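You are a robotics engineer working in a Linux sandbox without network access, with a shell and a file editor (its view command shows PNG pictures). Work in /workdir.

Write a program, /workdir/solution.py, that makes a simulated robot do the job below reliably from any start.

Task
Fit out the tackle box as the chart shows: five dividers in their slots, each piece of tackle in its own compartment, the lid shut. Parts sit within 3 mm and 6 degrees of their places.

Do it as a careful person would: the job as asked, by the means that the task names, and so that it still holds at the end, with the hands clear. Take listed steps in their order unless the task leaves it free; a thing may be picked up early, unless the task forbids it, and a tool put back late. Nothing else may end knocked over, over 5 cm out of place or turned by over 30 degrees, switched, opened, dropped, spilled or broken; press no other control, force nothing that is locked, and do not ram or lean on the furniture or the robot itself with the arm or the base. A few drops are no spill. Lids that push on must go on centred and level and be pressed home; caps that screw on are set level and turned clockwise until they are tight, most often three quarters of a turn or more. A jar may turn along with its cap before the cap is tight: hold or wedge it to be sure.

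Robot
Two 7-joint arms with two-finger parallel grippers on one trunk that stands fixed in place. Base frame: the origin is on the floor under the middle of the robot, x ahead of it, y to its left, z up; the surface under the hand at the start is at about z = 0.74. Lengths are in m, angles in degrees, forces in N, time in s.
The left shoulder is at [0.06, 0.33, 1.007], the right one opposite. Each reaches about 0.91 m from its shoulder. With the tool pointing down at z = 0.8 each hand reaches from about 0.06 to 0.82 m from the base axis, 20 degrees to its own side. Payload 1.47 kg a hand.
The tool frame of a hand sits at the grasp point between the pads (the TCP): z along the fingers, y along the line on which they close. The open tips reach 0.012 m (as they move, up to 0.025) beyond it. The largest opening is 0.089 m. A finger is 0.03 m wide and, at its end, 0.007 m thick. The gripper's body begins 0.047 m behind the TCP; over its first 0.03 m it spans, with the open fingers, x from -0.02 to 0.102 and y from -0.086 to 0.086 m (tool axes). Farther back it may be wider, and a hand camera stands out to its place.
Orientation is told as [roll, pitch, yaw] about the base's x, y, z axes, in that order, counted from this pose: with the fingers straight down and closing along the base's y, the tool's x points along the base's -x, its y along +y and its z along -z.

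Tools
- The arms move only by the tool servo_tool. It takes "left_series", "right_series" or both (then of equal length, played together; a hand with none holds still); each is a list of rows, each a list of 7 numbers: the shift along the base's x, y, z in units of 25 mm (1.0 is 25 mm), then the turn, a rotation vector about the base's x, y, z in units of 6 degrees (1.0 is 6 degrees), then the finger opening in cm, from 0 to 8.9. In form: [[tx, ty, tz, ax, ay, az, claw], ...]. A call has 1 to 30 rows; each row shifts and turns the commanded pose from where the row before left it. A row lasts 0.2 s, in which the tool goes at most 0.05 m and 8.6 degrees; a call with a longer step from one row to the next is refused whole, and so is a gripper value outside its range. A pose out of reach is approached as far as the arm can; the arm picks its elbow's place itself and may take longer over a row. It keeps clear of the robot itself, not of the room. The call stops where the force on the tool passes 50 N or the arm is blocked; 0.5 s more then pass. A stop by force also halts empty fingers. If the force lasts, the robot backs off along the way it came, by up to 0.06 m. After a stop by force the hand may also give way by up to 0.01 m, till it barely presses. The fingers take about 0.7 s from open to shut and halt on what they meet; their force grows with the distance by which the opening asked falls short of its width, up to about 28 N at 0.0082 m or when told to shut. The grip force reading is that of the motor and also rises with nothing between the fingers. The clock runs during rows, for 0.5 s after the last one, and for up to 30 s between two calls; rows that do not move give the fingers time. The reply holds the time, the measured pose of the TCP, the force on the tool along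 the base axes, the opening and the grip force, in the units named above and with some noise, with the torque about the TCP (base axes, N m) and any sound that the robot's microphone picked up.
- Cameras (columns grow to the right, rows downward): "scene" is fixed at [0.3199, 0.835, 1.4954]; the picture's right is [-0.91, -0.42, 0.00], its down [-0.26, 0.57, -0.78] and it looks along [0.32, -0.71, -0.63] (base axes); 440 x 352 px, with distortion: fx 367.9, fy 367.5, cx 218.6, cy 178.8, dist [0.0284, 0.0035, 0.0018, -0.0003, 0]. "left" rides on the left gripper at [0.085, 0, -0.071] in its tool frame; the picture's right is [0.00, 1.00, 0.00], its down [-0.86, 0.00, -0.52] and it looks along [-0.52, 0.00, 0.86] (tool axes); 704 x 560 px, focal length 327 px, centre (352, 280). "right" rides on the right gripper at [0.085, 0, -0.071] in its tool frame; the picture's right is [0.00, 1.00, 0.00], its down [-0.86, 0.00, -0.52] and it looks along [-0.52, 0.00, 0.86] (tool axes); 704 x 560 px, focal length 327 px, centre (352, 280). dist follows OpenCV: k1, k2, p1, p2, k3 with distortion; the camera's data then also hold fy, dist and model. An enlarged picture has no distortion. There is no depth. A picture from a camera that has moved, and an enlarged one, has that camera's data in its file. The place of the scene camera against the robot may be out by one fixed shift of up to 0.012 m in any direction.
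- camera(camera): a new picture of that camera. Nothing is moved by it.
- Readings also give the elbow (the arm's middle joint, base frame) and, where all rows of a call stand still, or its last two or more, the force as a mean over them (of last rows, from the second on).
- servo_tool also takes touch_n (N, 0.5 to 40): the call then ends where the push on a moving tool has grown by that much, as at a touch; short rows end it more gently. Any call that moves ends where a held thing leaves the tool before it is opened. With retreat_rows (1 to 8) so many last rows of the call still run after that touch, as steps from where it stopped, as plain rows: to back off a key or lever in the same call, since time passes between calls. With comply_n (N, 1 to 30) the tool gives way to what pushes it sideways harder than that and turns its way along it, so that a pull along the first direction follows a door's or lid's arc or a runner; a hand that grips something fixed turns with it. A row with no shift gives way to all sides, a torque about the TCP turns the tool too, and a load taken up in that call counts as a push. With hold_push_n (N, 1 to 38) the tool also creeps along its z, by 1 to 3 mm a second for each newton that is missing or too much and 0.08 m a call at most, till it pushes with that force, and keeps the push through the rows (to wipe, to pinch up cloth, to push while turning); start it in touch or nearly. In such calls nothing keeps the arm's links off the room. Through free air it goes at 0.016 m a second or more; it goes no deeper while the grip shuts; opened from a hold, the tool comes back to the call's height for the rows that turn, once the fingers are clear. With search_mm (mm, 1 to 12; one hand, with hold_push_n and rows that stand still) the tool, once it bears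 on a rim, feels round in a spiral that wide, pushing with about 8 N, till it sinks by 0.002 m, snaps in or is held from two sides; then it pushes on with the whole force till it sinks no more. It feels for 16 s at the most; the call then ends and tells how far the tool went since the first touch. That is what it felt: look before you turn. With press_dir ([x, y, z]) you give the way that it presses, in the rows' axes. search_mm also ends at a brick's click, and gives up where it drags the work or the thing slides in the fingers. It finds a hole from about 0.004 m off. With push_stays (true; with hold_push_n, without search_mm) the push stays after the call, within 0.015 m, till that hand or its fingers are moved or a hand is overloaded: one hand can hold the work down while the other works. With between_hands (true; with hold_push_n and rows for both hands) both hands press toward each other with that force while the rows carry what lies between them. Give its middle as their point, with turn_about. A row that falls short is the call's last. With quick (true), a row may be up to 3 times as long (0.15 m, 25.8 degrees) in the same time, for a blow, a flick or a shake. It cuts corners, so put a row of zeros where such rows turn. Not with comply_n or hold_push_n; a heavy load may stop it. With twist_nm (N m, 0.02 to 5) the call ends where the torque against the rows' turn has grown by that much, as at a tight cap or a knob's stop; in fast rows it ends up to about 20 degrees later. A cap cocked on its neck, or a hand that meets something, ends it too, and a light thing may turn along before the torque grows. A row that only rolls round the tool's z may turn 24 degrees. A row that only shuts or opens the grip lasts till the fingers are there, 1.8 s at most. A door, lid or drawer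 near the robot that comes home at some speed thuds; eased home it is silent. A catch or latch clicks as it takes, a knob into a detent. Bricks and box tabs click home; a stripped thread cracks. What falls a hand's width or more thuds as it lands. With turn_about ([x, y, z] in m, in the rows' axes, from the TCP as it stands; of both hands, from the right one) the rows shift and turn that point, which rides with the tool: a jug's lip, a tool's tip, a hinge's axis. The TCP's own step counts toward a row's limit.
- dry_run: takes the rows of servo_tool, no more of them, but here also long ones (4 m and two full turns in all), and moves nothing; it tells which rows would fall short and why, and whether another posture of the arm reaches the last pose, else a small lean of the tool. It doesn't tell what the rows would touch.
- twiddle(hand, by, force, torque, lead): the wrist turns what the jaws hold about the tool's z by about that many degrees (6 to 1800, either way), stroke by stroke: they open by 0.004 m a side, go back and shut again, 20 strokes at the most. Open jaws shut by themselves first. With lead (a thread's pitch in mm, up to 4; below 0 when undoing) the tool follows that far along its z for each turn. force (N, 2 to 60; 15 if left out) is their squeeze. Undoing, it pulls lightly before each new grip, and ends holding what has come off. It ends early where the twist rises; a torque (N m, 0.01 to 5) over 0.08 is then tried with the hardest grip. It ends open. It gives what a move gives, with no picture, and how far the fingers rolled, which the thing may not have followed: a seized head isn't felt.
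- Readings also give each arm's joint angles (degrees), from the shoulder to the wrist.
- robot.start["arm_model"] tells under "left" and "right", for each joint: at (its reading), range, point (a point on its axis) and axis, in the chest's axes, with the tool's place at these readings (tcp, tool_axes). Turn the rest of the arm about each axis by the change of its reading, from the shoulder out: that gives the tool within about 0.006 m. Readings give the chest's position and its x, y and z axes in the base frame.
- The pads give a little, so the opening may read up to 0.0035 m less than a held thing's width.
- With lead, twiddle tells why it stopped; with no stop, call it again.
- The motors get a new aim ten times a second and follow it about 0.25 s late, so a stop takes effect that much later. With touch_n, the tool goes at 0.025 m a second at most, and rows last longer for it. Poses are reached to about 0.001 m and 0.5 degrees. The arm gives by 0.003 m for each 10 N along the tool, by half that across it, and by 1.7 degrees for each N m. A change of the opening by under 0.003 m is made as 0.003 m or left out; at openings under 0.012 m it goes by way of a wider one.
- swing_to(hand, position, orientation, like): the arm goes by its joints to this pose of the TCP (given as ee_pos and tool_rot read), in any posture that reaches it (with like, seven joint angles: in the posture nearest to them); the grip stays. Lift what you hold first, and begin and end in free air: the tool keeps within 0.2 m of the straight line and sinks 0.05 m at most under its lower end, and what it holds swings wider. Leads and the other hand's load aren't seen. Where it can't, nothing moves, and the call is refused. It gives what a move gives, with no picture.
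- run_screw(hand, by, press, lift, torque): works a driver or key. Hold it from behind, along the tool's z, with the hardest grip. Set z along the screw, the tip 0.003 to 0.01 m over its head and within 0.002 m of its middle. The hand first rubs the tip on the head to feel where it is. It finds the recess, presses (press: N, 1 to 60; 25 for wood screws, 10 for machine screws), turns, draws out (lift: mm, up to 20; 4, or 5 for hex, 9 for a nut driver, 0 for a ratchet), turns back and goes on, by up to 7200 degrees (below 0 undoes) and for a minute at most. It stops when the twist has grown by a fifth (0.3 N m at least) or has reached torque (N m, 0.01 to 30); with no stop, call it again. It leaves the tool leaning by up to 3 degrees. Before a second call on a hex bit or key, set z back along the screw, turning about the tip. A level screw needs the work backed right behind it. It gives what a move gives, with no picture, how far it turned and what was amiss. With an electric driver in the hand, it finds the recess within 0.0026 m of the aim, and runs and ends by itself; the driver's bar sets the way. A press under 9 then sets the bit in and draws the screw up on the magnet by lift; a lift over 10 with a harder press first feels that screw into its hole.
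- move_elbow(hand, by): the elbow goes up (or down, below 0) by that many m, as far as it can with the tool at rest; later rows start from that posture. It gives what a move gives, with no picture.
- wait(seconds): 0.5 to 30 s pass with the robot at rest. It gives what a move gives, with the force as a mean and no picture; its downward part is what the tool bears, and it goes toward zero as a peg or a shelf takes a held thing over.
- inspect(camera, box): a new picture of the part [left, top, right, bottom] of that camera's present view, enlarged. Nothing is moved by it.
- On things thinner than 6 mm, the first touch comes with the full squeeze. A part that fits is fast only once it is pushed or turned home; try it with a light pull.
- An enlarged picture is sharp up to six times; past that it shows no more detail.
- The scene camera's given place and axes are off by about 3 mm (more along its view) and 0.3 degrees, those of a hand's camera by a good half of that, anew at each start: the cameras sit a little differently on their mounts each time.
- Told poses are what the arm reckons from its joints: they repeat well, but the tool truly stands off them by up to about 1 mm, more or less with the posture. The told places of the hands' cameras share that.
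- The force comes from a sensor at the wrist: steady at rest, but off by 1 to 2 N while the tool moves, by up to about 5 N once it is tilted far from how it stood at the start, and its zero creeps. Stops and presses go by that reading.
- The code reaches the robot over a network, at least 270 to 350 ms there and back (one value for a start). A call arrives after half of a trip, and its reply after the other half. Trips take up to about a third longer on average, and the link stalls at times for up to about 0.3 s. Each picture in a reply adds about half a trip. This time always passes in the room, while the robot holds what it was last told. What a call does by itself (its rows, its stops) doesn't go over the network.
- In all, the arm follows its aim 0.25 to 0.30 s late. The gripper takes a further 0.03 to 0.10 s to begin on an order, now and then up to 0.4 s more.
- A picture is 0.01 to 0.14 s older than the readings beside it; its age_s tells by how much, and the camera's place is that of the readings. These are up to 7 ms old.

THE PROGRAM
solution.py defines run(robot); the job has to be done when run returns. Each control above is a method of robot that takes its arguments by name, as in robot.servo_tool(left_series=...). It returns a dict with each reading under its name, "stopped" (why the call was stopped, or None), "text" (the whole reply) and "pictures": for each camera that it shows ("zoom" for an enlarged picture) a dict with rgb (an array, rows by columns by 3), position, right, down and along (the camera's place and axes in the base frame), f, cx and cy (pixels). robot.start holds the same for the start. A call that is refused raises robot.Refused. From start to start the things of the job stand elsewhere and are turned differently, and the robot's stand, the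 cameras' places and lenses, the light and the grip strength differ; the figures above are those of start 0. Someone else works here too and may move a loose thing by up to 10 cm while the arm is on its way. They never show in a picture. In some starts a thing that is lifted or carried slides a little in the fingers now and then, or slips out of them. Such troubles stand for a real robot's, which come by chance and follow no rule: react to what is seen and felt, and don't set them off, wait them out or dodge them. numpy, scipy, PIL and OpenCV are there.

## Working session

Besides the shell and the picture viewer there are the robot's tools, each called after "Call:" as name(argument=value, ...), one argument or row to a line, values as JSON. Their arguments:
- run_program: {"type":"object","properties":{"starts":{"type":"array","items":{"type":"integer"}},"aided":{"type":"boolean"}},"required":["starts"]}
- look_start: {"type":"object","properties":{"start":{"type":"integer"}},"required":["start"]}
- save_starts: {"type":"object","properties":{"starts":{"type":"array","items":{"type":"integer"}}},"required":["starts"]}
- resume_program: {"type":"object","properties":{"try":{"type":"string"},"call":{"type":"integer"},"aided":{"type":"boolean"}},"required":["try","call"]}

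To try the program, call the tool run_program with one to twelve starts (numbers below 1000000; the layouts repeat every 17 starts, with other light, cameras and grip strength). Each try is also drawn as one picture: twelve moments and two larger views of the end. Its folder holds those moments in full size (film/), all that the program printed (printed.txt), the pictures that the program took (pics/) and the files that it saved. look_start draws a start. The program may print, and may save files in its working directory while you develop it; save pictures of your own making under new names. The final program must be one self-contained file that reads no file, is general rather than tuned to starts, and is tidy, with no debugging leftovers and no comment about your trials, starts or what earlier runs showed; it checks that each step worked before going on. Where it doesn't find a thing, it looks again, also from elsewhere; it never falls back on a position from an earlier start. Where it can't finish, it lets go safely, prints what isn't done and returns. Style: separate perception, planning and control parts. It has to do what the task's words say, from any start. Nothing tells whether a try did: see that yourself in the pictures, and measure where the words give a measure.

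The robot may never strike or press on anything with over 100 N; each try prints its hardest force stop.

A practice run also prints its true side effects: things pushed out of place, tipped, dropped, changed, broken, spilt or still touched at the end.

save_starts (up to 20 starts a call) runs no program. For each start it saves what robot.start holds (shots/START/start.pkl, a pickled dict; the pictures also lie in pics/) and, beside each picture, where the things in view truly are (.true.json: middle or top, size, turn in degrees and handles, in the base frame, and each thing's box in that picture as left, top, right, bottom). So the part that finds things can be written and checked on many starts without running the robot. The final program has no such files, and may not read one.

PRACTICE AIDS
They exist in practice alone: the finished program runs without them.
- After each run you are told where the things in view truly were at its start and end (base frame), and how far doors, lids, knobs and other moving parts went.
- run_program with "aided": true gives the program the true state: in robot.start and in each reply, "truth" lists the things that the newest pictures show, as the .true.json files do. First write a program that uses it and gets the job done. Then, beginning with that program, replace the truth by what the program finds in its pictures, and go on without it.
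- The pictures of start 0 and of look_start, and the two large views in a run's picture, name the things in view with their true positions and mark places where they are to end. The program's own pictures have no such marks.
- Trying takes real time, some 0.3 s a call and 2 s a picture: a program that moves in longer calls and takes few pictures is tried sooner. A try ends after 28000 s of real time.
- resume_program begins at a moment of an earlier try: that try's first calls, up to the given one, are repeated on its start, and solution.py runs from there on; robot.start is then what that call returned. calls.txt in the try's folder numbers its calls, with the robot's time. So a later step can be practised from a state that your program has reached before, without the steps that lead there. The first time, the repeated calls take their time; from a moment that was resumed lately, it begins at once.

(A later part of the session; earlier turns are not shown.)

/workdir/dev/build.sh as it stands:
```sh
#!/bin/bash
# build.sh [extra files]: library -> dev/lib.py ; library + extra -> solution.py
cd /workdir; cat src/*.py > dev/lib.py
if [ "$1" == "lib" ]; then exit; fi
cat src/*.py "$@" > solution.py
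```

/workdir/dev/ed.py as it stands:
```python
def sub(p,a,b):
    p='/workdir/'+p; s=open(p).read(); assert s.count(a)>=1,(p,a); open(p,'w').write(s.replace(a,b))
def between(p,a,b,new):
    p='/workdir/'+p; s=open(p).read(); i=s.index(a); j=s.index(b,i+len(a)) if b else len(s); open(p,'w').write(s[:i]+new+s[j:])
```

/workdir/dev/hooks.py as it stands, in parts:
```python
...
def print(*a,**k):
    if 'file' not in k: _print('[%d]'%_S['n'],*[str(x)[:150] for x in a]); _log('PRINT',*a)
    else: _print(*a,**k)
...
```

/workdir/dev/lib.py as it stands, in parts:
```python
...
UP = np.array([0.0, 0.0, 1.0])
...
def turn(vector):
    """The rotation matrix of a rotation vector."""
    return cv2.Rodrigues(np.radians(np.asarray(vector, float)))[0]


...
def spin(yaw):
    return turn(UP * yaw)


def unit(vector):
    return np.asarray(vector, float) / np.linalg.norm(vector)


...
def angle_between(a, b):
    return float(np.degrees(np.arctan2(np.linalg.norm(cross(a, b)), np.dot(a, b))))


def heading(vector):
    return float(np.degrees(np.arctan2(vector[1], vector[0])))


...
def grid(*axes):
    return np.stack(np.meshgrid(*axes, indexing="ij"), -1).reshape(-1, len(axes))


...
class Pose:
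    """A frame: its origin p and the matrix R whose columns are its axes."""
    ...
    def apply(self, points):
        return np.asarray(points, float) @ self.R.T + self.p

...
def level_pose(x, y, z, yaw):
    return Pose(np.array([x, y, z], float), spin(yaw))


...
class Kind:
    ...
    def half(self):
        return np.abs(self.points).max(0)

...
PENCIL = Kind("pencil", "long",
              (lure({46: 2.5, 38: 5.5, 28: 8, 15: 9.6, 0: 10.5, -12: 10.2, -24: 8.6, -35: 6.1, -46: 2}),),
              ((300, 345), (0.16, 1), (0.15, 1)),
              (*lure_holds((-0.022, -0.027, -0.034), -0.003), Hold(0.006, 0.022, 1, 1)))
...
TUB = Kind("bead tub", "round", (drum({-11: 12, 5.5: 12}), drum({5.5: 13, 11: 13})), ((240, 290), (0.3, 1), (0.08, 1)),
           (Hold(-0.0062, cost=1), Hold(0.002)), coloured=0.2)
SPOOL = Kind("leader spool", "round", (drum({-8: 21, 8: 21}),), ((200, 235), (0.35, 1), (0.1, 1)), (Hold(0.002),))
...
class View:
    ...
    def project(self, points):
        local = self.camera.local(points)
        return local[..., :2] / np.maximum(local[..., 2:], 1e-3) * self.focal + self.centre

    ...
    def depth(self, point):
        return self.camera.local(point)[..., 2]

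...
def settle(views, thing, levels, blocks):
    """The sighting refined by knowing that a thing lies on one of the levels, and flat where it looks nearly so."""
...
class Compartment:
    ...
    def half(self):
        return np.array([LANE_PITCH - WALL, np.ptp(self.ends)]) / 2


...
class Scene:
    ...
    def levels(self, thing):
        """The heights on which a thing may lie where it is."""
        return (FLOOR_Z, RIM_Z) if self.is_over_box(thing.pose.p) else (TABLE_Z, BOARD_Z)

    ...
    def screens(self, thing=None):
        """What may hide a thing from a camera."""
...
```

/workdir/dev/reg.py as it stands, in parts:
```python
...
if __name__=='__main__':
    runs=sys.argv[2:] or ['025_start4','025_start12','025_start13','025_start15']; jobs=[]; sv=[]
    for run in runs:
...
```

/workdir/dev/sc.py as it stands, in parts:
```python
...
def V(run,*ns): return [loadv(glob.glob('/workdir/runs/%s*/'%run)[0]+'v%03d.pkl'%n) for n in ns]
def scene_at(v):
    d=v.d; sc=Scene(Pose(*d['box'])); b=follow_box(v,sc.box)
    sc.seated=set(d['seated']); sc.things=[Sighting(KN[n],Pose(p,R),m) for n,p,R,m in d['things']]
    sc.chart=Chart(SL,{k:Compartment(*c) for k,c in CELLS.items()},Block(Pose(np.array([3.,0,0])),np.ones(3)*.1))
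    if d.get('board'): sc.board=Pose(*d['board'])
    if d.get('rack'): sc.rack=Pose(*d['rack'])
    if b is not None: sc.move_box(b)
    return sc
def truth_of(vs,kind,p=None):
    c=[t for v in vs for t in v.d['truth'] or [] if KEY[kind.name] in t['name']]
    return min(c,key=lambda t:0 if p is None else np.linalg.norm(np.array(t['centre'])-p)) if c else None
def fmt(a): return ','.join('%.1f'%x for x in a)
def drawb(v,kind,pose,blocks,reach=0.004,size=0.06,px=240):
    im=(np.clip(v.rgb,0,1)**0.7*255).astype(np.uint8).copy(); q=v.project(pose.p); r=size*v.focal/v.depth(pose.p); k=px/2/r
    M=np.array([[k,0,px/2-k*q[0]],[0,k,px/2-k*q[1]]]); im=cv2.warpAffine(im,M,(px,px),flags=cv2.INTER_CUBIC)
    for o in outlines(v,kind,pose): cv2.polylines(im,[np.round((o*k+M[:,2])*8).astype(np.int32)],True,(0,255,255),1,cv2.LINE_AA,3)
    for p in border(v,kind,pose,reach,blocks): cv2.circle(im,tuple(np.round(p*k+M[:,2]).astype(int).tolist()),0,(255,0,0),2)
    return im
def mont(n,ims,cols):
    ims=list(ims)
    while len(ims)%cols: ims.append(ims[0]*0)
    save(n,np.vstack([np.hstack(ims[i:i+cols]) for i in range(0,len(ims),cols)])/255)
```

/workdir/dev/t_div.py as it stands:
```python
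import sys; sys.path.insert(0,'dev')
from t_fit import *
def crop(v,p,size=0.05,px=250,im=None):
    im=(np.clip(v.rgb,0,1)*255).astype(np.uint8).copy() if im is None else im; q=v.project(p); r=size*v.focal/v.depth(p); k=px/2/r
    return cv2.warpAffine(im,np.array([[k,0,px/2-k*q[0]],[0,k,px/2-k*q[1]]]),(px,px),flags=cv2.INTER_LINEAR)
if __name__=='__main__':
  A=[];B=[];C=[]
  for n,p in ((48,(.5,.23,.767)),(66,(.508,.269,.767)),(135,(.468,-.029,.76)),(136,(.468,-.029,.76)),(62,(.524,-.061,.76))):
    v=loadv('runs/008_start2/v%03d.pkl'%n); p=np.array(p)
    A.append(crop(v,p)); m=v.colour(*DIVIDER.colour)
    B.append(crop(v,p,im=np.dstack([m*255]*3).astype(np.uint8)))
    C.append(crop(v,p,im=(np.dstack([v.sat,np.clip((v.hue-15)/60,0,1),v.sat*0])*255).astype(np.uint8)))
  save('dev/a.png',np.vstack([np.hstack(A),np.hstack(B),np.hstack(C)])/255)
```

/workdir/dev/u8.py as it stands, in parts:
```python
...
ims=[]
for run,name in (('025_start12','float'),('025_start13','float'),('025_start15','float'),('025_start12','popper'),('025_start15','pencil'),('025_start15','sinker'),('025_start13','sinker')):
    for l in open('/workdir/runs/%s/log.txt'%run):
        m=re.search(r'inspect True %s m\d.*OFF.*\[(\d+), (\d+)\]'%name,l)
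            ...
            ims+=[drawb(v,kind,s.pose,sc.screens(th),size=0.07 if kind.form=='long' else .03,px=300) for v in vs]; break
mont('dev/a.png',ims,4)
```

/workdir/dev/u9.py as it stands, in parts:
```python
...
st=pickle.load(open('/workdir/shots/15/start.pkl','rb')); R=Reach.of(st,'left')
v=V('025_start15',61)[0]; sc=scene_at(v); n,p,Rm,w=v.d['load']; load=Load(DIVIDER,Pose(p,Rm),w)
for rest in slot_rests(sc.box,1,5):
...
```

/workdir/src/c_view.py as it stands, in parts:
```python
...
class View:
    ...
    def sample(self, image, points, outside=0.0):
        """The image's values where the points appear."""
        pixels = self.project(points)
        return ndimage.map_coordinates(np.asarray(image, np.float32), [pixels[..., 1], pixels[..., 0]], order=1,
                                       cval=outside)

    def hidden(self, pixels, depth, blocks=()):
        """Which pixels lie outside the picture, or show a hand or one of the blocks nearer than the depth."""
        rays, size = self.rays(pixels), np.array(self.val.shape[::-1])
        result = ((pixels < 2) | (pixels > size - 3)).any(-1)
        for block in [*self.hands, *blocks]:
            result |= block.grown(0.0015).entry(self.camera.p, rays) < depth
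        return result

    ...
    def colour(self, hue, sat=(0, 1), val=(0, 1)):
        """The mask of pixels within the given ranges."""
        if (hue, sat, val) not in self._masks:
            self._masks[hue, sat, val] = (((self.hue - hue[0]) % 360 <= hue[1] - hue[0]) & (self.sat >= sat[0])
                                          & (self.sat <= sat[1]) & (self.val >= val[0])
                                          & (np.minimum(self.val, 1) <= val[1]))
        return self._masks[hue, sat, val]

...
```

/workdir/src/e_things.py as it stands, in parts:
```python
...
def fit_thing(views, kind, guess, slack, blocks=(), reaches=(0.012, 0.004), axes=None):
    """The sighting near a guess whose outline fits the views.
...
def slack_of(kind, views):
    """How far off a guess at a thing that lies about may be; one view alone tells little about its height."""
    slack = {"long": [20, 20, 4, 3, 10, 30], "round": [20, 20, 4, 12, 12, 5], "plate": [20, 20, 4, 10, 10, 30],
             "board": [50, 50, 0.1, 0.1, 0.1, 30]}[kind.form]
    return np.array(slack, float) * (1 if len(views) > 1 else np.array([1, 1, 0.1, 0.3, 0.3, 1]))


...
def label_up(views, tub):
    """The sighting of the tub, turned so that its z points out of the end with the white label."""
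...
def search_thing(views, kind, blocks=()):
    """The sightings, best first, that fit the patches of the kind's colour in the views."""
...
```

```bash
cd /workdir; cat src/e_things.py
```

```text
# ---- Loose things ----------------------------------------------------------------------------------------------------

@dataclass(eq=False)
class Sighting:
    """Where a thing was seen, and how well its outline there matches the views (0 to 1; 0 for a mere guess)."""
    kind: Kind
    pose: Pose
    match: float = 0.0
    views: tuple = ()

    def adopt(self, other):
        self.pose, self.match, self.views = other.pose, other.match, other.views

    def distance(self, points):
        local = self.pose.local(points)
        return np.min([(local @ faces[:, :3].T + faces[:, 3]).max(-1) for faces in self.kind.faces], 0)


def outlines(view, kind, pose):
    """The convex outline of each of the thing's parts in the picture."""
    pixels = [view.project(pose.apply(part)) for part in kind.parts]
    return [part[cv2.convexHull(part.astype(np.float32), returnPoints=False)[:, 0]] for part in pixels]


def outline_distance(view, kind, pose, pixels):
    """How far, in mm, the pixels lie outside the thing's outline."""
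    distances = []
    for corners in outlines(view, kind, pose):
        normals = (np.roll(corners, -1, 0) - corners) @ [[0, -1], [1, 0]]
        normals /= np.linalg.norm(normals, axis=1, keepdims=True) + 1e-9
        distances.append((pixels @ normals.T - (corners * normals).sum(1)).max(1))
    return np.min(distances, 0) * 1000 * view.depth(pose.p) / view.focal


def drawn(view, kind, pose, margin=0.0):
    """The mask of the pixels that the thing, grown by a margin, would cover."""
    mask, width = np.zeros(view.val.shape, np.uint8), round(2 * margin * view.focal / max(view.depth(pose.p), 0.03))
    for corners in outlines(view, kind, pose):
        corners = np.round(np.clip(corners, -4000, 4000) * 8).astype(np.int32)
        cv2.fillConvexPoly(mask, corners, 1, shift=3)
        if width > 1:
            cv2.polylines(mask, [corners], True, 1, width, shift=3)
    return mask > 0


def disc(pixels):
    return cv2.getStructuringElement(cv2.MORPH_ELLIPSE, (2 * int(max(pixels, 1)) + 1,) * 2)


def silhouette(view, kind, pose, reach):
    """The mask of what shows of the thing within reach of where it is expected.

    That is its own colour, and whatever is joined to it and unlike the ground round about.
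    """
    near = drawn(view, kind, pose, reach)
    own = near & view.own_colour(kind)
    mask = own.copy()
    if kind.mottled and own.any() and not near.all():
        ring, ground = drawn(view, kind, pose, reach + 0.005) & ~near, np.zeros((TINTS, TINTS), np.float32)
        np.add.at(ground, tuple(view.tint[ring].T), 1)
        common = cv2.GaussianBlur(ground, (0, 0), 1) > 0.002 * ground.sum()
        mask[near] |= ndimage.distance_transform_edt(~common)[tuple(view.tint[near].T)] > 1.5
        mask[near] |= (view.sat[near] < 0.16) & (view.val[near] > 1.3 * np.percentile(view.val[ring], 80))
    size = view.focal / max(view.depth(pose.p), 0.03) / 1000
    mask = cv2.morphologyEx(cv2.medianBlur(mask.astype(np.uint8), 3), cv2.MORPH_CLOSE, disc(size))
    _, labels = cv2.connectedComponents(mask)
    votes = np.bincount(labels[own & drawn(view, kind, pose, reach / 2)], minlength=2)
    votes[0] = 0
    return np.isin(labels, np.flatnonzero(votes > 0.05 * votes.max()))


def border(view, kind, pose, reach, blocks):
    """Up to some 120 pixels on the true border of the thing's silhouette."""
    contours, _ = cv2.findContours(silhouette(view, kind, pose, reach).astype(np.uint8), cv2.RETR_EXTERNAL,
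                                   cv2.CHAIN_APPROX_NONE)
    pixels = np.concatenate([np.zeros((0, 1, 2), int), *contours])[:, 0]
    inner = cv2.erode(drawn(view, kind, pose, reach).astype(np.uint8), disc(1))
    pixels = pixels[inner[pixels[:, 1], pixels[:, 0]] > 0][::len(pixels) // 120 + 1].astype(float)
    return pixels[is_shown(view, kind, pose, pixels, blocks)]


def is_shown(view, kind, pose, pixels, blocks):
    """At which of the pixels nothing stands between the camera and the thing."""
    front = Block(pose, kind.half).grown(0.004).entry(view.camera.p, view.rays(pixels)) + 0.007
    return ~view.hidden(pixels, np.minimum(front, view.depth(pose.p) + min(kind.half[1:].max(), 0.01)), blocks)


def overlap(view, kind, pose, blocks):
    """The shares of the thing's outline that show its own colour and its silhouette, and that should show it."""
    model, seen = drawn(view, kind, pose), silhouette(view, kind, pose, 0.008)
    if kind.form == "long" and seen.any():  # A dark back looks like shade, a white body like the floor.
        level = np.median(view.val[seen])
        seen |= model & ((view.val < 0.5 * level) | ((view.sat < 0.16) & (view.val > max(0.9 * level, 0.45))))
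    if kind.form != "plate":
        seen = ndimage.binary_fill_holes(seen)
    rows, columns = np.nonzero(model | seen)
    stride = len(rows) // 1500 + 1
    shown = is_shown(view, kind, pose, np.column_stack([columns, rows])[::stride].astype(float), blocks)
    at = rows[::stride][shown], columns[::stride][shown]
    whole = max(model.sum(), *(cv2.contourArea(corners.astype(np.float32)) for corners in outlines(view, kind, pose)))
    return np.array([(model & view.own_colour(kind))[at].sum(), (model & seen)[at].sum(), shown.sum()]) * stride / (
        whole + 1)


def match(views, kind, pose, blocks=()):
    coloured, common, union = np.sum([overlap(view, kind, pose, blocks) for view in views], 0)
    return float(min(common, coloured / kind.coloured) / (union + 0.08))


def fit_thing(views, kind, guess, slack, blocks=(), reaches=(0.012, 0.004), axes=None):
    """The sighting near a guess whose outline fits the views.

    slack tells how far off the guess may be, in mm along and degrees about the axes (its own if none are given).
    """
    axes = guess.R if axes is None else axes

    def pose(v):
        return guess.turned(axes @ v[3:]).shifted(axes @ v[:3] / 1000)

    def misfit(v):
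        off = np.concatenate([outline_distance(view, kind, pose(v), pixels) for view, pixels in zip(views, borders)])
        return np.concatenate([soft * np.arcsinh(off / soft), 2 * v / slack])

    values, views = np.zeros(6), [view for view in views if view.faces(guess.p, kind.half.max())]
    for reach in reaches:
        borders, soft = [border(view, kind, pose(values), reach, blocks) for view in views], 125 * reach
        if sum(map(len, borders)) < 12:
            return Sighting(kind, guess)
        values = least_squares(lambda v: misfit(v - 100), values + 100, method="lm", diff_step=1e-4, xtol=1e-5,
                               ftol=1e-3, max_nfev=150).x - 100
    return Sighting(kind, pose(values), match(views, kind, pose(values), blocks), tuple(views))


LYING_SLACK = np.array([20, 20, 0.05, 0.1, 0.1, 20])


def slack_of(kind, views):
    """How far off a guess at a thing that lies about may be; one view alone tells little about its height."""
    slack = {"long": [20, 20, 4, 3, 10, 30], "round": [20, 20, 4, 12, 12, 5], "plate": [20, 20, 4, 10, 10, 30],
             "board": [50, 50, 0.1, 0.1, 0.1, 30]}[kind.form]
    return np.array(slack, float) * (1 if len(views) > 1 else np.array([1, 1, 0.1, 0.3, 0.3, 1]))


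def postures(kind, middle, yaw):
    """The ways in which a thing may lie whose colour shows round a middle, stretched along a yaw."""
    if kind.form == "long":
        return [level_pose(*middle, yaw + flip) @ Pose(np.array([-kind.mark, 0, 0])) for flip in (0, 180)]
    if kind.form == "round":
        tilt = 30 if kind is SPOOL else 90
        return [Pose(middle)] + [Pose(middle, spin(way) @ turn([0, tilt, 0])) for way in range(0, 360, 60)]
    return [level_pose(*middle, yaw), *(Pose(middle, spin(yaw + way) @ turn([90, 0, 0])) for way in (0, 90))]


def colour_patches(view, kind, blocks=()):
    """The middle, on the level at which things lie, and the yaw of each patch of the kind's colour and size."""
    own = cv2.morphologyEx(view.own_colour(kind).astype(np.uint8), cv2.MORPH_OPEN, np.ones((2, 2)))
    _, labels, stats, middles = cv2.connectedComponentsWithStats(cv2.morphologyEx(own, cv2.MORPH_CLOSE, disc(1)))
    level, found = BOARD_Z + 0.004, []
    for index in np.flatnonzero(stats[1:, cv2.CC_STAT_AREA] > 20) + 1:
        middle = view.on_level(middles[index], level)
        depth = view.depth(middle)
        share = stats[index, cv2.CC_STAT_AREA] * (depth / view.focal) ** 2 / (4 * np.prod(np.sort(kind.half)[1:]))
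        if (0.2 * kind.coloured < share < 2 and (WORK_AREA[0] < middle[:2]).all() and (middle[:2] < WORK_AREA[1]).all()
                and not view.hidden(middles[index][None], depth, blocks)[0]):
            points = view.on_level(np.argwhere(labels == index)[:, ::-1], level)
            found.append((points.mean(0), heading(np.linalg.eigh(np.cov(points[:, :2].T))[1][:, 1]), share))
    return [patch[:2] for patch in sorted(found, key=lambda patch: abs(np.log(patch[2] / 0.7)))[:6]]


def label_up(views, tub):
    """The sighting of the tub, turned so that its z points out of the end with the white label."""
    votes = 0.0
    for view, end in product(views, (-1, 1)):
        spots = tub.pose.apply(np.pad(grid(*[np.linspace(-0.006, 0.006, 5)] * 2), ((0, 0), (0, 1)),
                                      constant_values=end * TUB.half[2]))
        facing = end * tub.pose.R[:, 2] @ unit(view.camera.p - spots[12])
        if facing > 0.15 and not view.hidden(view.project(spots), view.depth(spots)).all():
            votes += end * facing * (view.sample(view.sat < 0.25, spots).mean() - 0.3)
    return tub if votes >= 0 else replace(tub, pose=tub.pose @ Pose(R=turn([180, 0, 0])))


def search_thing(views, kind, blocks=()):
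    """The sightings, best first, that fit the patches of the kind's colour in the views."""
    sightings = []
    for view in views[::-1]:
        for middle, yaw in colour_patches(view, kind, blocks):
            if any(sighting.match > 0.75 and drawn(view, kind, sighting.pose)[tuple(view.pixel(middle)[::-1])]
                   for sighting in sightings):
                continue
            guesses = postures(kind, middle, yaw)[:1 if kind.form == "round" else None]
            rough = [fit_thing([view], kind, guess, slack_of(kind, [view]), blocks, (0.012,)) for guess in guesses]
            fits = [fit_thing(views, kind, one.pose, slack_of(kind, views), blocks, (0.02, 0.008, 0.004))
                    for one in rough if one.match > 0.35]
            if fits and kind.form == "round" and fits[0].match > 0.5:
                tilted = [fit_thing(views, kind, guess, slack_of(kind, views), blocks, (0.006, 0.004))
                          for guess in postures(kind, fits[0].pose.p, yaw)[1:]]
                fits += [replace(one, match=one.match - 0.01) for one in tilted]
            sightings += fits
    sightings = [label_up(views, sighting) if kind is TUB else sighting for sighting in sightings]
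    return sorted(sightings, key=lambda sighting: -sighting.match)


def sight_again(views, thing, blocks):
    """The best sighting in the views of a thing that is expected at a pose, or None.

    A thing that was just set down most likely lies as it was left.
    """
    kind = thing.kind
    if kind is DIVIDER:
        unchanged = fit_thing(views, kind, thing.pose, LYING_SLACK, blocks, (0.012, 0.004), np.eye(3))
        if unchanged.match > 0.68:
            return unchanged
    near = fit_thing(views, kind, thing.pose, slack_of(kind, views), blocks)
    trust = 0.15 if thing.match == 0 and kind is not DIVIDER and near.pose.apart(thing.pose)[0] < 0.008 else 0.02
    found = [one for one in search_thing(views, kind, blocks) if one.pose.apart(thing.pose)[0] < 0.2]
    best = max([near, *found], key=lambda one: one.match + trust * (one is near))
    if best.match + trust * (best is near) < 0.52:
        return None
    return label_up(views, best) if kind is TUB else best


def settle(views, thing, levels, blocks):
    """The sighting refined by knowing that a thing lies on one of the levels, and flat where it looks nearly so."""
    kind, pose = thing.kind, thing.pose
    if kind.form == "long":
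        pitch = np.degrees(np.arcsin(-pose.R[2, 0]))
        pose = level_pose(*pose.p, pose.yaw) @ Pose(R=turn([0, pitch if abs(pitch - kind.pitch) > 4 else kind.pitch, 0]))
    else:
        upward = max((sign * axis for axis in pose.R.T[2 if kind.form == "round" else 0:] for sign in (-1, 1)),
                     key=lambda axis: axis[2])
        if angle_between(upward, UP) < (30 if kind is SINKER else 12):
            pose = pose.turned(swing(upward, UP))
    lowest = pose.apply(kind.points)[:, 2].min()
    level = min(levels, key=lambda z: abs(z + 0.001 - lowest))
    lying, gap = fit_lying(views, kind, kind.resting(pose, level), blocks), abs(level + 0.001 - lowest)
    return lying if gap < 0.0045 or (gap < 0.01 and lying.match > thing.match - 0.08) else thing


def fit_lying(views, kind, pose, blocks):
    """The sighting near a pose whose height and tilt are known."""
    return fit_thing(views, kind, pose, LYING_SLACK, blocks, (0.004,), np.eye(3))


def sight_in_place(views, thing, blocks):
    """The sighting of a thing if the views show it about where it was seen before, else None."""
    kind = thing.kind
    now = fit_thing(views, kind, thing.pose, slack_of(kind, views[:1]), blocks, (0.007, 0.004))
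    shift, angle = now.pose.apart(thing.pose)
    shows = now.match > (0.2 if kind is DIVIDER else min(0.45, 0.7 * thing.match))
    return now if shows and shift < 0.007 and (angle < 12 or kind.form == "round") else None


def sight_held(views, kind, expected, axes, blocks):
    """The sighting of a thing between fingers that close along the y of the axes, along which it can't slide.

    Tackle is partly hidden or shaded there; it counts as having slid only where the views leave no doubt.
    """
    seen = fit_thing(views, kind, expected, np.array([8, 0.7, 8, 1.5, 10, 1.5]), blocks, (0.012, 0.005, 0.0025), axes)
    unmoved = Sighting(kind, expected, match(views, kind, expected, blocks))
    shift, angle = seen.pose.apart(expected)
    plain = seen.match > unmoved.match + 0.1 and (kind.form == "round" or shift > 0.0065 or angle > 8)
    return seen if seen.match > 0.5 and (plain or kind is DIVIDER) else unmoved


def is_gone(views, thing, blocks):
    """Whether the views show the place of an earlier sighting without the thing."""
    facing = [view for view in views if view.faces(thing.pose.p, 0.0)]
    coloured, _, shown = sum((overlap(view, thing.kind, thing.pose, blocks) for view in facing), np.zeros(3))
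    return thing.match == 0 or (shown > 0.6 and coloured < 0.3 * thing.kind.coloured * shown)


def is_part_of(thing, other):
    """Whether a sighting merely shows a part of another, better seen thing."""
    inside = other.distance(thing.pose.apply(thing.kind.rough_skin)) < 0.003
    return other.kind is not thing.kind and other.match > thing.match - 0.05 and inside.mean() > 0.55


def distinct(things):
    """The sightings without those that repeat an earlier one."""
    return [thing for number, thing in enumerate(things)
            if all(thing.pose.apart(earlier.pose)[0] > 0.025 for earlier in things[:number])]


def racked_dividers(views, rack, blocks):
    """A sighting for each place in the rack. A divider may lean there; the fingers will set it upright."""
    places, sightings = rack_places(rack), []
    for place in places:
        hiding = [Block(other, DIVIDER.half) for other in places if other is not place] + rack_blocks(rack)[1:]
        seen = fit_thing(views, DIVIDER, place, np.array([4, 1, 0.05, 3, 0.1, 0.5]), [*blocks, *hiding], (0.006, 0.003))
        sightings.append(replace(seen, pose=place.shifted(place.R[:, 0] * place.local(seen.pose.p)[0])))
    return sightings


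def is_seated(views, seat, blocks):
    """Whether the views show a divider's top edge just where it lies when the divider is right down in a seat."""
    edge, verdicts = seat.apply(grid(np.linspace(-0.018, 0.018, 9), [0.0], [DIVIDER.half[2]])), []
    for view in views:
        across = unit(cross(seat.R[:, 0], view.camera.p - edge[4]))
        across *= np.copysign(1, across[2])
        shown = edge[~view.hidden(view.project(edge), view.depth(edge) - 0.004, blocks)]
        if len(shown) > 4:
            margin = 0.003 + DIVIDER.half[1] * abs(across @ seat.R[:, 1]) + 2 * view.depth(edge[4]) / view.focal
            on = view.sample(view.own_colour(DIVIDER) | view.colour(*SHINING_EDGE), shown - 0.001 * across[2] * across)
            beyond = view.sample(view.own_colour(DIVIDER), shown + margin * across)
            verdicts.append(on.mean() > 0.5 and beyond.mean() < 0.3)
    return bool(verdicts) and all(verdicts)


def lid_angle(views, box):
    """How far the lid stands open, by where its tab shows; None if it doesn't."""
    tab = grid(np.linspace(-TAB_END + 0.002, -LID_LENGTH - 0.002, 4), np.linspace(-0.017, 0.017, 9), [0.002])
    angles = np.arange(0, 131.0)
    points = np.array([lid_frame(box, angle).apply(tab) for angle in angles])
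    shares = [view.sample(view.own_colour(DIVIDER), points).mean(1) for view in views]
    score = np.mean(shares, 0)
    return float(angles[score > score.max() - 0.05].mean()) if score.max() > 0.3 else None


PLAN_CELL = 0.003


def plan_of(views, colour, z, blocks=()):
    """A plan of the level z over the work area: 1 where most of the views that show a place show that colour there."""
    axes = [np.arange(low, high, PLAN_CELL) for low, high in WORK_AREA.T]
    points = np.pad(grid(*axes), ((0, 0), (0, 1)), constant_values=z)
    votes = sum((view.sample(view.colour(*colour), points, 0.5) - 0.5) * (view.depth(points) > 0.05)
                * ~view.hidden(view.project(points), view.depth(points), blocks) for view in views)
    return (votes > 0.1).reshape(len(axes[0]), -1).astype(np.uint8)


def bare_table(views):
    """A plan that tells how far round each place the views show nothing but the table's top."""
    plan = cv2.morphologyEx(plan_of(views, TABLE_WOOD, TABLE_Z), cv2.MORPH_CLOSE, disc(1))
    return ndimage.distance_transform_edt(np.pad(plan, 1))[1:-1, 1:-1] * PLAN_CELL


def find_board(views, kind, blocks=()):
    """The pose of a board of light wood, or None."""
    plan, cell = plan_of(views, LIGHT_WOOD, BOARD_Z, blocks), PLAN_CELL
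    plan = cv2.morphologyEx(cv2.morphologyEx(plan, cv2.MORPH_CLOSE, disc(1)), cv2.MORPH_OPEN, disc(3))
    sightings = []
    for contour in cv2.findContours(plan, cv2.RETR_EXTERNAL, cv2.CHAIN_APPROX_NONE)[0]:
        if 0.4 < cv2.contourArea(contour) * cell ** 2 / (4 * kind.half[0] * kind.half[1]) < 1.7:
            middle, _, yaw = cv2.minAreaRect((contour[:, 0, ::-1] * cell + WORK_AREA[0]).astype(np.float32))
            sightings += [fit_thing(views, kind, level_pose(*middle, BOARD_Z - kind.half[2], wrap(yaw + way, 180)),
                                    slack_of(kind, views), blocks, (0.03, 0.012, 0.004)) for way in (0, 90)]
    best = max(sightings, key=lambda sighting: sighting.match, default=None)
    return best.pose if best and best.match > 0.6 else None


def follow_board(views, kind, pose, blocks):
    """The pose of a board that was seen before, refined if the views show it there."""
    if pose is None or not any(view.faces(pose.p, 0.0) for view in views):
        return pose
    seen = fit_thing(views, kind, pose, np.array([5, 5, 0.1, 0.1, 0.1, 3]), blocks)
    return seen.pose if seen.match > 0.65 else pose
```

```bash
cd /workdir; sed -n 140,292p src/b_models.py
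```

```text
def spindle(profile, flatness=1.0):
    """Points on a body along x, from its half widths in mm at places along it."""
    angles = np.linspace(0, 2 * np.pi, 16, endpoint=False)
    return np.array([(x, width * np.cos(angle), flatness * width * np.sin(angle))
                     for x, width in profile.items() for angle in angles]) / 1000


def drum(profile):
    """Points on a body round z, from its radii in mm at heights along it."""
    angles = np.linspace(0, 2 * np.pi, 32, endpoint=False)
    return np.array([(radius * np.cos(angle), radius * np.sin(angle), z)
                     for z, radius in profile.items() for angle in angles]) / 1000


def slab(*size):
    return grid([-1, 1], [-1, 1], [-1, 1]) * size / 2000


def lure(profile):
    return spindle(profile, 8 / max(profile.values()))


@dataclass(frozen=True)
class Hold:
    """A place for the pads on a thing, with a cost for choosing it.

    The finger tips reach past the thing's middle by the bite. Lengthwise the pads are centred on the place or, with a
    side of -1 or 1, begin there and lie wholly on that side of it.
    """
    bite: float
    place: float = 0.0
    side: int = 0
    cost: float = 0.0


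def lure_holds(tails, waist):
    """Fingers fit into a lane only round a lure's thin tail; its waist serves for moving it on the table."""
    return (*(Hold(0.006, place, -1, cost) for place, cost in zip(tails, (0, 1, 8))), Hold(0.0055, waist, 0, 3))


@dataclass(frozen=True, eq=False)
class Kind:
    """A kind of thing: its convex parts, and the ranges of hue, saturation and value of its own colour.

    A long thing has x toward its head or its white stem, a round one z along its axis, a plate y through its faces.
    A mottled thing shows its own colour on at least the coloured share of its outline, round the mark along its x.
    It lies at the pitch. The glare is its colour where it mirrors a lamp.
    """
    name: str
    form: str
    parts: tuple
    colour: tuple
    holds: tuple = ()
    mottled: bool = True
    coloured: float = 0.3
    mark: float = 0.0
    pitch: float = 0.0
    glare: tuple = None

    @cached_property
    def points(self):
        return np.concatenate(self.parts)

    @cached_property
    def half(self):
        return np.abs(self.points).max(0)

    @cached_property
    def faces(self):
        return [np.unique(ConvexHull(part).equations.round(6), axis=0) for part in self.parts]

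    @cached_property
    def skin(self):
        """Points about a millimetre apart along all of the thing's edges."""
        edges = [part[[face[corner - 1], face[corner]]] for part in self.parts for face in ConvexHull(part).simplices
                 for corner in range(3)]
        points = np.concatenate([np.linspace(*edge, int(np.linalg.norm(edge[1] - edge[0]) / 0.001) + 2)
                                 for edge in edges])
        return points[np.unique(points.round(3), axis=0, return_index=True)[1]]

    @cached_property
    def rough_skin(self):
        return self.skin[np.unique(np.round(self.skin / 0.004), axis=0, return_index=True)[1]]

    def resting(self, pose, z):
        """The pose at that height at which the thing's lowest point lies on the level z."""
        return pose.raised(z - pose.apply(self.points)[:, 2].min())


MINNOW = Kind("minnow", "long", (lure({45: 2, 38: 5.5, 30: 8.3, 20: 9.9, 10: 10.2, 0: 9.6, -10: 8.2, -45: 2}),),
              ((100, 150), (0.3, 1), (0.12, 1)), lure_holds((-0.02, -0.014, -0.029), 0.008))
PENCIL = Kind("pencil", "long",
              (lure({46: 2.5, 38: 5.5, 28: 8, 15: 9.6, 0: 10.5, -12: 10.2, -24: 8.6, -35: 6.1, -46: 2}),),
              ((300, 345), (0.16, 1), (0.15, 1)),
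              (*lure_holds((-0.022, -0.027, -0.034), -0.003), Hold(0.006, 0.022, 1, 1)))
CRANK = Kind("crank", "long", (lure({25: 2, 21: 7.5, 15: 10.8, 8: 12.3, 1: 12.5, -8: 11, -17: 7.5, -29: 2}),),
             ((19, 31), (0.62, 1), (0.2, 1)), lure_holds((-0.007, -0.0095, -0.017), 0.002),
             glare=((22, 38), (0.54, 1), (0.88, 1)))
POPPER = Kind("popper", "long", (lure({40: 11, 10: 11.5, 0: 11, -10: 9.3, -20: 7, -40: 2.3}),),
              ((347, 369), (0.42, 1), (0.12, 1)), lure_holds((-0.019, -0.014, -0.027), 0.005), mark=-0.005)
FLOAT = Kind("float", "long", (spindle({27: 1.3, 10: 4.8, -2: 7.5, -10: 8.8, -15: 8.8, -22: 6, -26: 2}),
                               spindle({50: 1.3, 20: 1.3}), spindle({-20: 2, -50: 2})),
             ((6, 20), (0.58, 1), (0.2, 1)),
             (Hold(0.0055, -0.002), Hold(0.0055, -0.009, 0, 0.5), Hold(0.0055, 0.004, 1, 4), Hold(0.0035, 0.013, 1, 8)),
             coloured=0.12, mark=-0.026, pitch=7.0)
SINKER = Kind("sinker", "round", (drum({-11.5: 9, -3: 11.15, 1: 10.4, 6: 8, 11: 3.5}),),
              ((0, 360), (0, 0.17), (0.1, 0.62)), (Hold(0.0058),), coloured=0.4)
TUB = Kind("bead tub", "round", (drum({-11: 12, 5.5: 12}), drum({5.5: 13, 11: 13})), ((240, 290), (0.3, 1), (0.08, 1)),
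           (Hold(-0.0062, cost=1), Hold(0.002)), coloured=0.2)
SPOOL = Kind("leader spool", "round", (drum({-8: 21, 8: 21}),), ((200, 235), (0.35, 1), (0.1, 1)), (Hold(0.002),))
SNUG = (SINKER, CRANK)  # The fingers that hold these fill a lane from wall to wall.
TACKLE = (MINNOW, PENCIL, CRANK, POPPER, SINKER, TUB, FLOAT, SPOOL)

DIVIDER = Kind("divider", "plate", (slab(50, 3, 31),), ((30, 50), (0.54, 1), (0.1, 1)), (Hold(0.001),), mottled=False,
               glare=((38, 55), (0.4, 1), (0.75, 1)))
SHINING_EDGE = ((36, 62), (0.18, 1), (0.6, 1))
DIVIDER_COUNT = 5
DRAWING_HALF = np.array([0.1125, 0.16])
TABLE_WOOD = ((14, 30), (0.12, 0.65), (0.12, 1))
LIGHT_WOOD = ((30, 45), (0.15, 1), (0.15, 1))
BOARD = Kind("tackle board", "board", (slab(220, 230, 12),), LIGHT_WOOD, mottled=False)
RACK = Kind("divider rack", "board", (slab(100, 200, 12),), LIGHT_WOOD, mottled=False)
BOARD_Z = TABLE_Z + 2 * BOARD.half[2]

TABLE = Block.spanning((0.1, -1.5, 0), (1.5, 1.5, TABLE_Z))
RACK_PITCH = 0.04


def board_blocks(board):
    """The tackle board with the rails and pegs of its cradle."""
    top = BOARD.half[2]
    return ([Block(board, BOARD.half)]
            + [Block.spanning((x - 0.002, 0.029, top), (x + 0.002, 0.053, top + 0.005), board) for x in (0.018, 0.038)]
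            + [Block.spanning((0.022, y - 0.003, top), (0.036, y + 0.003, top + 0.007), board) for y in (0.007, 0.09)])


def rack_places(rack):
    """The poses in which dividers stand in the rack."""
    return [rack @ Pose(np.array([0, RACK_PITCH * (place - (DIVIDER_COUNT - 1) / 2), RACK.half[2] + DIVIDER.half[2]]))
            for place in range(DIVIDER_COUNT)]


def rack_blocks(rack):
    """The rack with a pair of rails at each place."""
    low = -DIVIDER.half[2]
    return [Block(rack, RACK.half)] + [
        Block.spanning((-0.029, side * 0.0025, low), (0.029, side * 0.0065, low + 0.008), place)
        for place in rack_places(rack) for side in (-1, 1)]


def divider_seat(box, lane, slot):
    return box @ Pose(np.array([lane_x(lane), slot_y(slot), FLOOR_Z - RIM_Z + DIVIDER.half[2]]))
```

```bash
cd /workdir; grep -h "inspect True pencil" runs/029*/log.txt runs/025*/log.txt | cut -c1-110; python3 - <<'E'
import sys; sys.path.insert(0,'dev')
from sc import *
import re
ims=[]
for run in ('029_start13','029_start17','029_start18','029_start19','025_start4','025_start12'):
    L=[l for l in open('runs/%s/log.txt'%run) if 'inspect True pencil' in l][:2]
    for l in L:
        ns=eval(l[l.rindex('['):]); vs=V(run,*ns); t=truth_of(vs,PENCIL)
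        if not t: continue
        pose=level_pose(*t['centre'],t['yaw']+180)
        for v in vs:
            im=(np.clip(v.rgb,0,1)**0.7*255).astype(np.uint8).copy(); q=v.project(pose.p); r=.055*v.focal/v.depth(pose.p); k=110/r
            M=np.array([[k,0,110-k*q[0]],[0,k,110-k*q[1]]]); im=cv2.warpAffine(im,M,(220,220),flags=cv2.INTER_CUBIC)
            h=v.project(pose.apply([.052,0,0]))*k+M[:,2]; cv2.circle(im,tuple(int(x) for x in h),3,(0,255,255),-1); ims.append(im)
mont('dev/a.png',ims[:24],6)
E
```

```text
[197 378s] inspect True pencil m0.87 err 1,1,0 yaw 179 tilt 0/0  [193, 197]
[223 432s] inspect True pencil m0.83 err -0,2,-0 yaw 179 tilt 0/0 OFF 2,4 y-3 [220, 223]
[182 341s] inspect True pencil m0.86 err -0,1,0 yaw 0 tilt 0/0  [179, 182]
[205 384s] inspect True pencil m0.84 err -2,2,-0 yaw 1 tilt 0/0 OFF -1,4 y2 [202, 205]
[175 335s] inspect True pencil m0.87 err 0,1,0 yaw -0 tilt 0/0  [172, 175]
[203 391s] inspect True pencil m0.78 err -1,-1,-0 yaw -1 tilt 0/0 OFF 1,1 y-1 [200, 203]
[182 345s] inspect True pencil m0.86 err -0,-0,0 yaw 0 tilt 0/0  [179, 182]
[207 393s] inspect True pencil m0.81 err 0,2,-0 yaw -0 tilt 0/0 OFF 1,4 y-1 [204, 207]
[182 347s] inspect True pencil m0.87 err -0,-1,0 yaw 0 tilt 0/0  [179, 182]
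[206 391s] inspect True pencil m0.78 err -0,0,-0 yaw -1 tilt 0/0 OFF 1,3 y-0 [202, 206]
[290 579s] inspect True pencil m0.88 err 0,-0,0 yaw -0 tilt 0/0  [286, 290]
[318 636s] inspect True pencil m0.80 err -0,-0,-0 yaw -0 tilt 0/0 OFF 2,3 y0 [315, 318]
[278 500s] inspect True pencil m0.88 err 0,-0,0 yaw 0 tilt 0/0  [274, 278]
[303 551s] inspect True pencil m0.85 err 2,2,-0 yaw -1 tilt 0/0 OFF 3,5 y-1 [299, 303]
[337 629s] inspect True pencil m0.87 err 1,1,0 yaw 0 tilt 0/0  [334, 337]
[364 682s] inspect True pencil m0.79 err 1,1,-0 yaw -0 tilt 0/0 OFF 1,5 y-0 [361, 364]
```

View /workdir/dev/a.png

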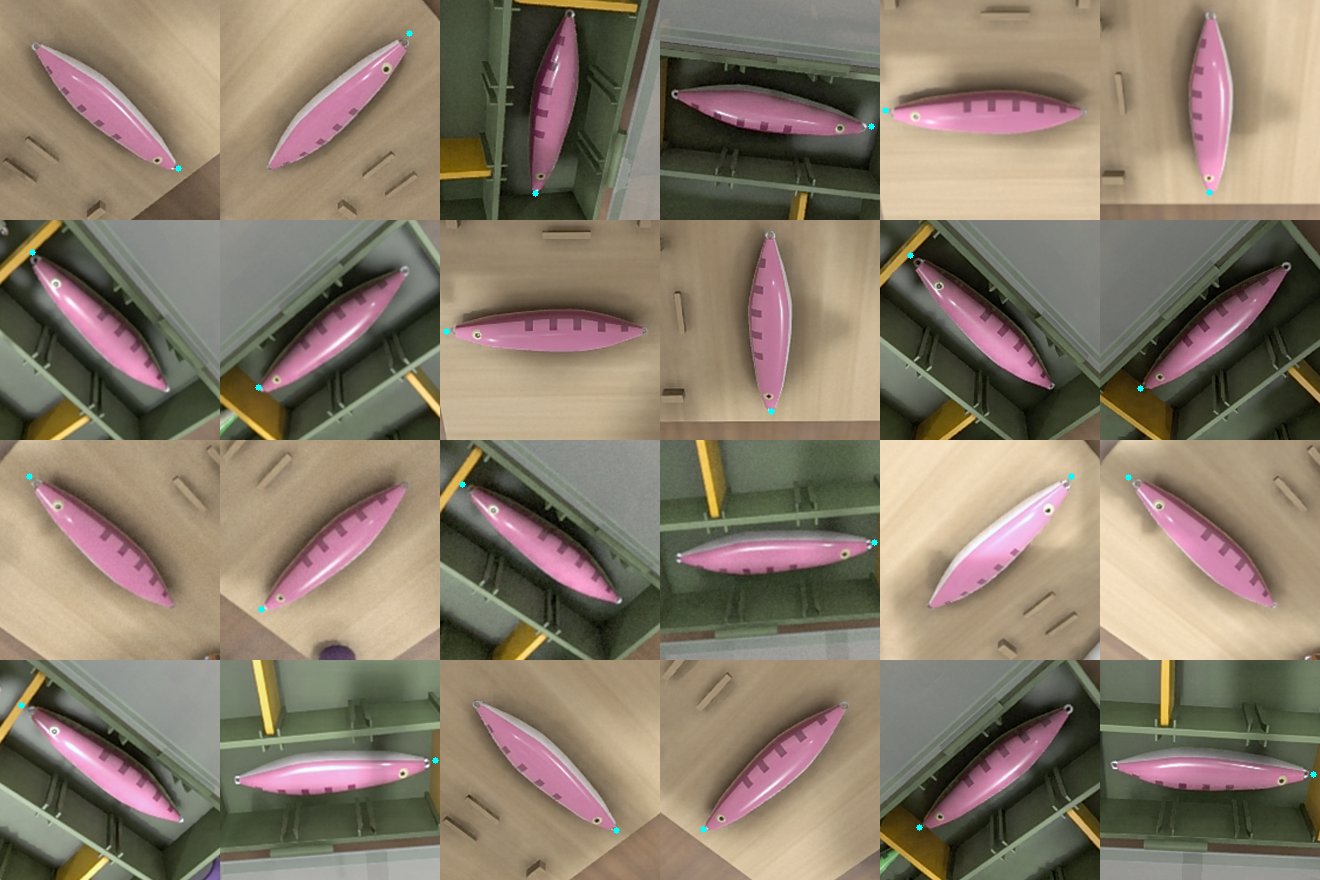

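```bash
cd /workdir; python3 - <<'E'
import sys; sys.path.insert(0,'/workdir/dev')
from ed import *
between('src/e_things.py','def label_up(views, tub):','def search_thing(','''def label_votes(views, tub):
    """How much more the end of the tub toward its z looks like the one with the white label than the other does."""
    votes = 0.0
    for view, end in product(views, (-1, 1)):
        spots = tub.apply(grid(*[np.linspace(-0.006, 0.006, 5)] * 2, [end * TUB.half[2]]))
        facing = end * tub.R[:, 2] @ unit(view.camera.p - spots[12])
        if facing > 0.15 and not view.hidden(view.project(spots), view.depth(spots)).all():
            votes += end * facing * (view.sample(view.sat < 0.25, spots).mean() - 0.3)
    return votes


def eye_votes(views, pencil):
    """How much more the end of the pencil lure toward its x looks like the one with the eye than the other does."""
    votes = 0.0
    for view, end in product(views, (-1, 1)):
        spots = pencil.apply(grid(end * np.linspace(0.029, 0.039, 11), np.linspace(-0.002, 0.002, 5), [0.0]))
        spots += 0.004 * unit(view.camera.p - pencil.p)
        ring = view.colour((15, 70), (0.08, 1), (0.1, 1)) | (view.val < 0.4 * np.median(view.sample(view.val, spots)))
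        votes += end * view.sample(ring, spots).mean()
    return votes


def right_way_round(views, thing):
    """The sighting, turned end for end if its marks call for that; the outlines of two things don't tell."""
    if thing.kind is TUB and label_votes(views, thing.pose) < 0:
        return replace(thing, pose=thing.pose @ Pose(R=turn([180, 0, 0])))
    if thing.kind is PENCIL and eye_votes(views, thing.pose) < -0.04:
        return replace(thing, pose=thing.pose @ Pose(R=spin(180)))
    return thing


''')
sub('src/e_things.py','''    sightings = [label_up(views, sighting) if kind is TUB else sighting for sighting in sightings]
    return sorted(sightings, key=lambda sighting: -sighting.match)''','''    return sorted((right_way_round(views, sighting) for sighting in sightings), key=lambda sighting: -sighting.match)''')
sub('src/e_things.py','return label_up(views, best) if kind is TUB else best','return right_way_round(views, best)')
E
dev/build.sh lib; sed -n 1,85p src/c_view.py | grep -n "def sample" -A10; python3 - <<'E'
import sys; sys.path.insert(0,'dev')
from sc import *
for run in ('029_start13','029_start17','029_start18','029_start19','025_start4','025_start12','025_start13','025_start15'):
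    L=[l for l in open('runs/%s/log.txt'%run) if 'inspect True pencil' in l][:3]
    for l in L:
        ns=eval(l[l.rindex('['):]); vs=V(run,*ns); t=truth_of(vs,PENCIL)
        if not t: continue
        sc=scene_at(vs[-1]); out=[]
        for flip in (0,180):
            pose=level_pose(*t['centre'],t['yaw']+180+flip)
            s=fit_thing(vs,PENCIL,pose,slack_of(PENCIL,vs),sc.screens())
            out.append('%.2f m%.2f'%(eye_votes(vs,s.pose),s.match))
        print(run,ns,out)
E
```

```text
50:    def sample(self, image, points, outside=0.0):
51-        """The image's values where the points appear."""
52-        pixels = self.project(points)
53-        return ndimage.map_coordinates(np.asarray(image, np.float32), [pixels[..., 1], pixels[..., 0]], order=1,
54-                                       cval=outside)
55-
56-    def hidden(self, pixels, depth, blocks=()):
57-        """Which pixels lie outside the picture, or show a hand or one of the blocks nearer than the depth."""
58-        rays, size = self.rays(pixels), np.array(self.val.shape[::-1])
59-        result = ((pixels < 2) | (pixels > size - 3)).any(-1)
60-        for block in [*self.hands, *blocks]:
029_start13 [193, 197] ['0.18 m0.90', '-0.19 m0.89']
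029_start13 [220, 223] ['0.40 m0.88', '-0.42 m0.87']
029_start17 [179, 182] ['0.36 m0.89', '-0.36 m0.88']
029_start17 [202, 205] ['0.30 m0.88', '-0.31 m0.88']
029_start18 [172, 175] ['0.34 m0.89', '-0.34 m0.89']
029_start18 [200, 203] ['0.55 m0.81', '-0.55 m0.81']
029_start19 [179, 182] ['0.46 m0.88', '-0.46 m0.88']
029_start19 [204, 207] ['0.21 m0.85', '-0.21 m0.85']
025_start4 [334, 337] ['0.27 m0.89', '-0.25 m0.89']
025_start4 [361, 364] ['0.06 m0.83', '-0.06 m0.83']
025_start12 [179, 182] ['0.29 m0.90', '-0.29 m0.89']
025_start12 [202, 206] ['0.33 m0.86', '-0.33 m0.86']
025_start13 [286, 290] ['0.16 m0.90', '-0.17 m0.89']
025_start13 [315, 318] ['0.38 m0.89', '-0.38 m0.89']
025_start15 [274, 278] ['0.17 m0.90', '-0.18 m0.89']
025_start15 [299, 303] ['0.26 m0.89', '-0.28 m0.89']
```

```bash
cd /workdir; grep -h "leader spool" runs/029*/log.txt | grep inspect| cut -c1-110; python3 - <<'E'
import sys; sys.path.insert(0,'dev')
from sc import *
ims=[]
for run,ns in (('029_start18',(372,375)),('029_start18',(418,422)),('029_start18',(387,390))):
    vs=V(run,*ns); t=truth_of(vs,SPOOL); sc=scene_at(vs[-1]); print(t)
    B=sc.screens()
    for s in search_thing(vs,SPOOL,B)[:7]:
        st=settle(vs,s,sc.levels(s),B)
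        print('  m%.2f'%s.match,fmt((s.pose.p-t['centre'])*1000),'tilt %.0f'%angle_between(s.pose.R[:,2],UP),'dir %.0f'%heading(s.pose.R[:,2]),'-> m%.2f'%st.match,fmt((st.pose.p-t['centre'])*1000),'tilt %.0f'%angle_between(st.pose.R[:,2],UP))
    s=search_thing(vs,SPOOL,B)[0]
    ims+=[drawb(v,SPOOL,s.pose,B,size=.04) for v in vs]
mont('dev/a.png',ims,6)
E
```

```text
[453 865s] inspect True leader spool m0.89 err 0,-1,-1 yaw 0 tilt 29/33  [449, 453]
[478 916s] inspect True leader spool m0.84 err -0,1,-0 yaw 0 tilt 0/0 OFF 1,2 y-93 [474, 478]
[371 704s] inspect True leader spool m0.89 err -1,2,0 yaw 0 tilt 0/0  [367, 371]
[393 750s] inspect True leader spool m0.85 err -1,2,-0 yaw 0 tilt 0/0 OFF -0,1 y-89 [389, 393]
[375 696s] inspect True leader spool m0.86 err 2,1,6 yaw 0 tilt 0/19  [372, 375]
[390 717s] inspect True leader spool m0.90 err -1,0,0 yaw 0 tilt 0/0  [387, 390]
[422 784s] inspect True leader spool m0.89 err -1,-0,4 yaw 0 tilt 39/0 OFF -1,-0 y152 [418, 422]
[438 824s] inspect True leader spool m0.85 err 1,2,-0 yaw 0 tilt 0/0 OFF -0,1 y-86 [434, 438]
[374 722s] inspect True leader spool m0.88 err -0,1,0 yaw 0 tilt 0/0  [370, 374]
[400 782s] inspect True leader spool m0.85 err 0,1,-0 yaw 0 tilt 0/0 OFF 1,1 y-93 [396, 400]
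{'name': 'blue leader spool', 'centre': [0.693, -0.417, 0.754], 'size': [0.042, 0.042, 0.016], 'yaw': 125.0, 'tilt': 19, 'foot_top_z': [0.737, 0.771]}
  m0.91 0.8,1.4,2.4 tilt 22 dir -9 -> m0.91 0.6,1.2,1.3 tilt 22
  m0.91 0.7,1.3,1.2 tilt 12 dir -9 -> m0.86 1.8,1.5,6.0 tilt 0
  m0.91 0.9,1.6,2.7 tilt 22 dir -14 -> m0.92 0.6,1.2,1.4 tilt 22
  m0.90 0.1,1.1,1.1 tilt 34 dir 59 -> m0.90 0.7,1.6,4.4 tilt 34
  m0.90 0.1,1.2,1.7 tilt 13 dir 178 -> m0.89 -0.7,0.8,-1.5 tilt 13
  m0.90 0.1,1.1,1.3 tilt 9 dir -137 -> m0.85 1.8,1.5,6.0 tilt 0
  m0.89 0.8,1.8,2.9 tilt 28 dir 110 -> m0.90 0.8,1.8,3.0 tilt 28
{'name': 'blue leader spool', 'centre': [0.53, -0.096, 0.752], 'size': [0.042, 0.042, 0.016], 'yaw': -47.0, 'tilt': 0, 'foot_top_z': [0.744, 0.76]}
  m0.89 -0.7,-0.3,4.0 tilt 39 dir -131 -> m0.89 -0.7,-0.3,4.0 tilt 39
  m0.89 -1.1,-0.1,4.7 tilt 9 dir 45 -> m0.86 0.3,0.8,-0.5 tilt 0
  m0.88 -0.7,-0.7,5.2 tilt 15 dir -28 -> m0.89 -0.5,-0.6,4.7 tilt 15
  m0.88 -1.5,-0.5,4.5 tilt 16 dir 157 -> m0.88 -1.6,-0.5,5.0 tilt 16
  m0.87 -1.3,-0.2,4.9 tilt 7 dir -9 -> m0.86 0.1,0.8,-0.5 tilt 0
  m0.87 -1.1,-0.1,5.7 tilt 30 dir -179 -> m0.85 -2.0,-0.5,8.9 tilt 30
  m0.86 -0.7,-0.4,6.0 tilt 17 dir -7 -> m0.88 -0.5,-0.5,5.3 tilt 17
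{'name': 'blue leader spool', 'centre': [0.716, -0.429, 0.748], 'size': [0.042, 0.042, 0.016], 'yaw': 120.0, 'tilt': 0, 'foot_top_z': [0.74, 0.756]}
  m0.92 0.0,0.1,2.0 tilt 3 dir -76 -> m0.90 -0.5,0.2,0.0 tilt 0
  m0.91 -0.1,0.1,2.0 tilt 5 dir -155 -> m0.90 -0.5,0.2,0.0 tilt 0
  m0.91 -0.1,-0.0,2.0 tilt 5 dir -112 -> m0.91 -0.5,0.2,0.0 tilt 0
  m0.91 0.1,-0.1,1.8 tilt 7 dir -59 -> m0.90 -0.5,0.2,0.0 tilt 0
  m0.91 -0.1,0.2,1.8 tilt 3 dir 114 -> m0.90 -0.5,0.2,0.0 tilt 0
  m0.90 0.2,0.1,2.6 tilt 41 dir 11 -> m0.90 0.2,0.1,2.6 tilt 41
  m0.89 0.2,0.4,2.7 tilt 24 dir 59 -> m0.84 1.2,0.2,7.8 tilt 24
```

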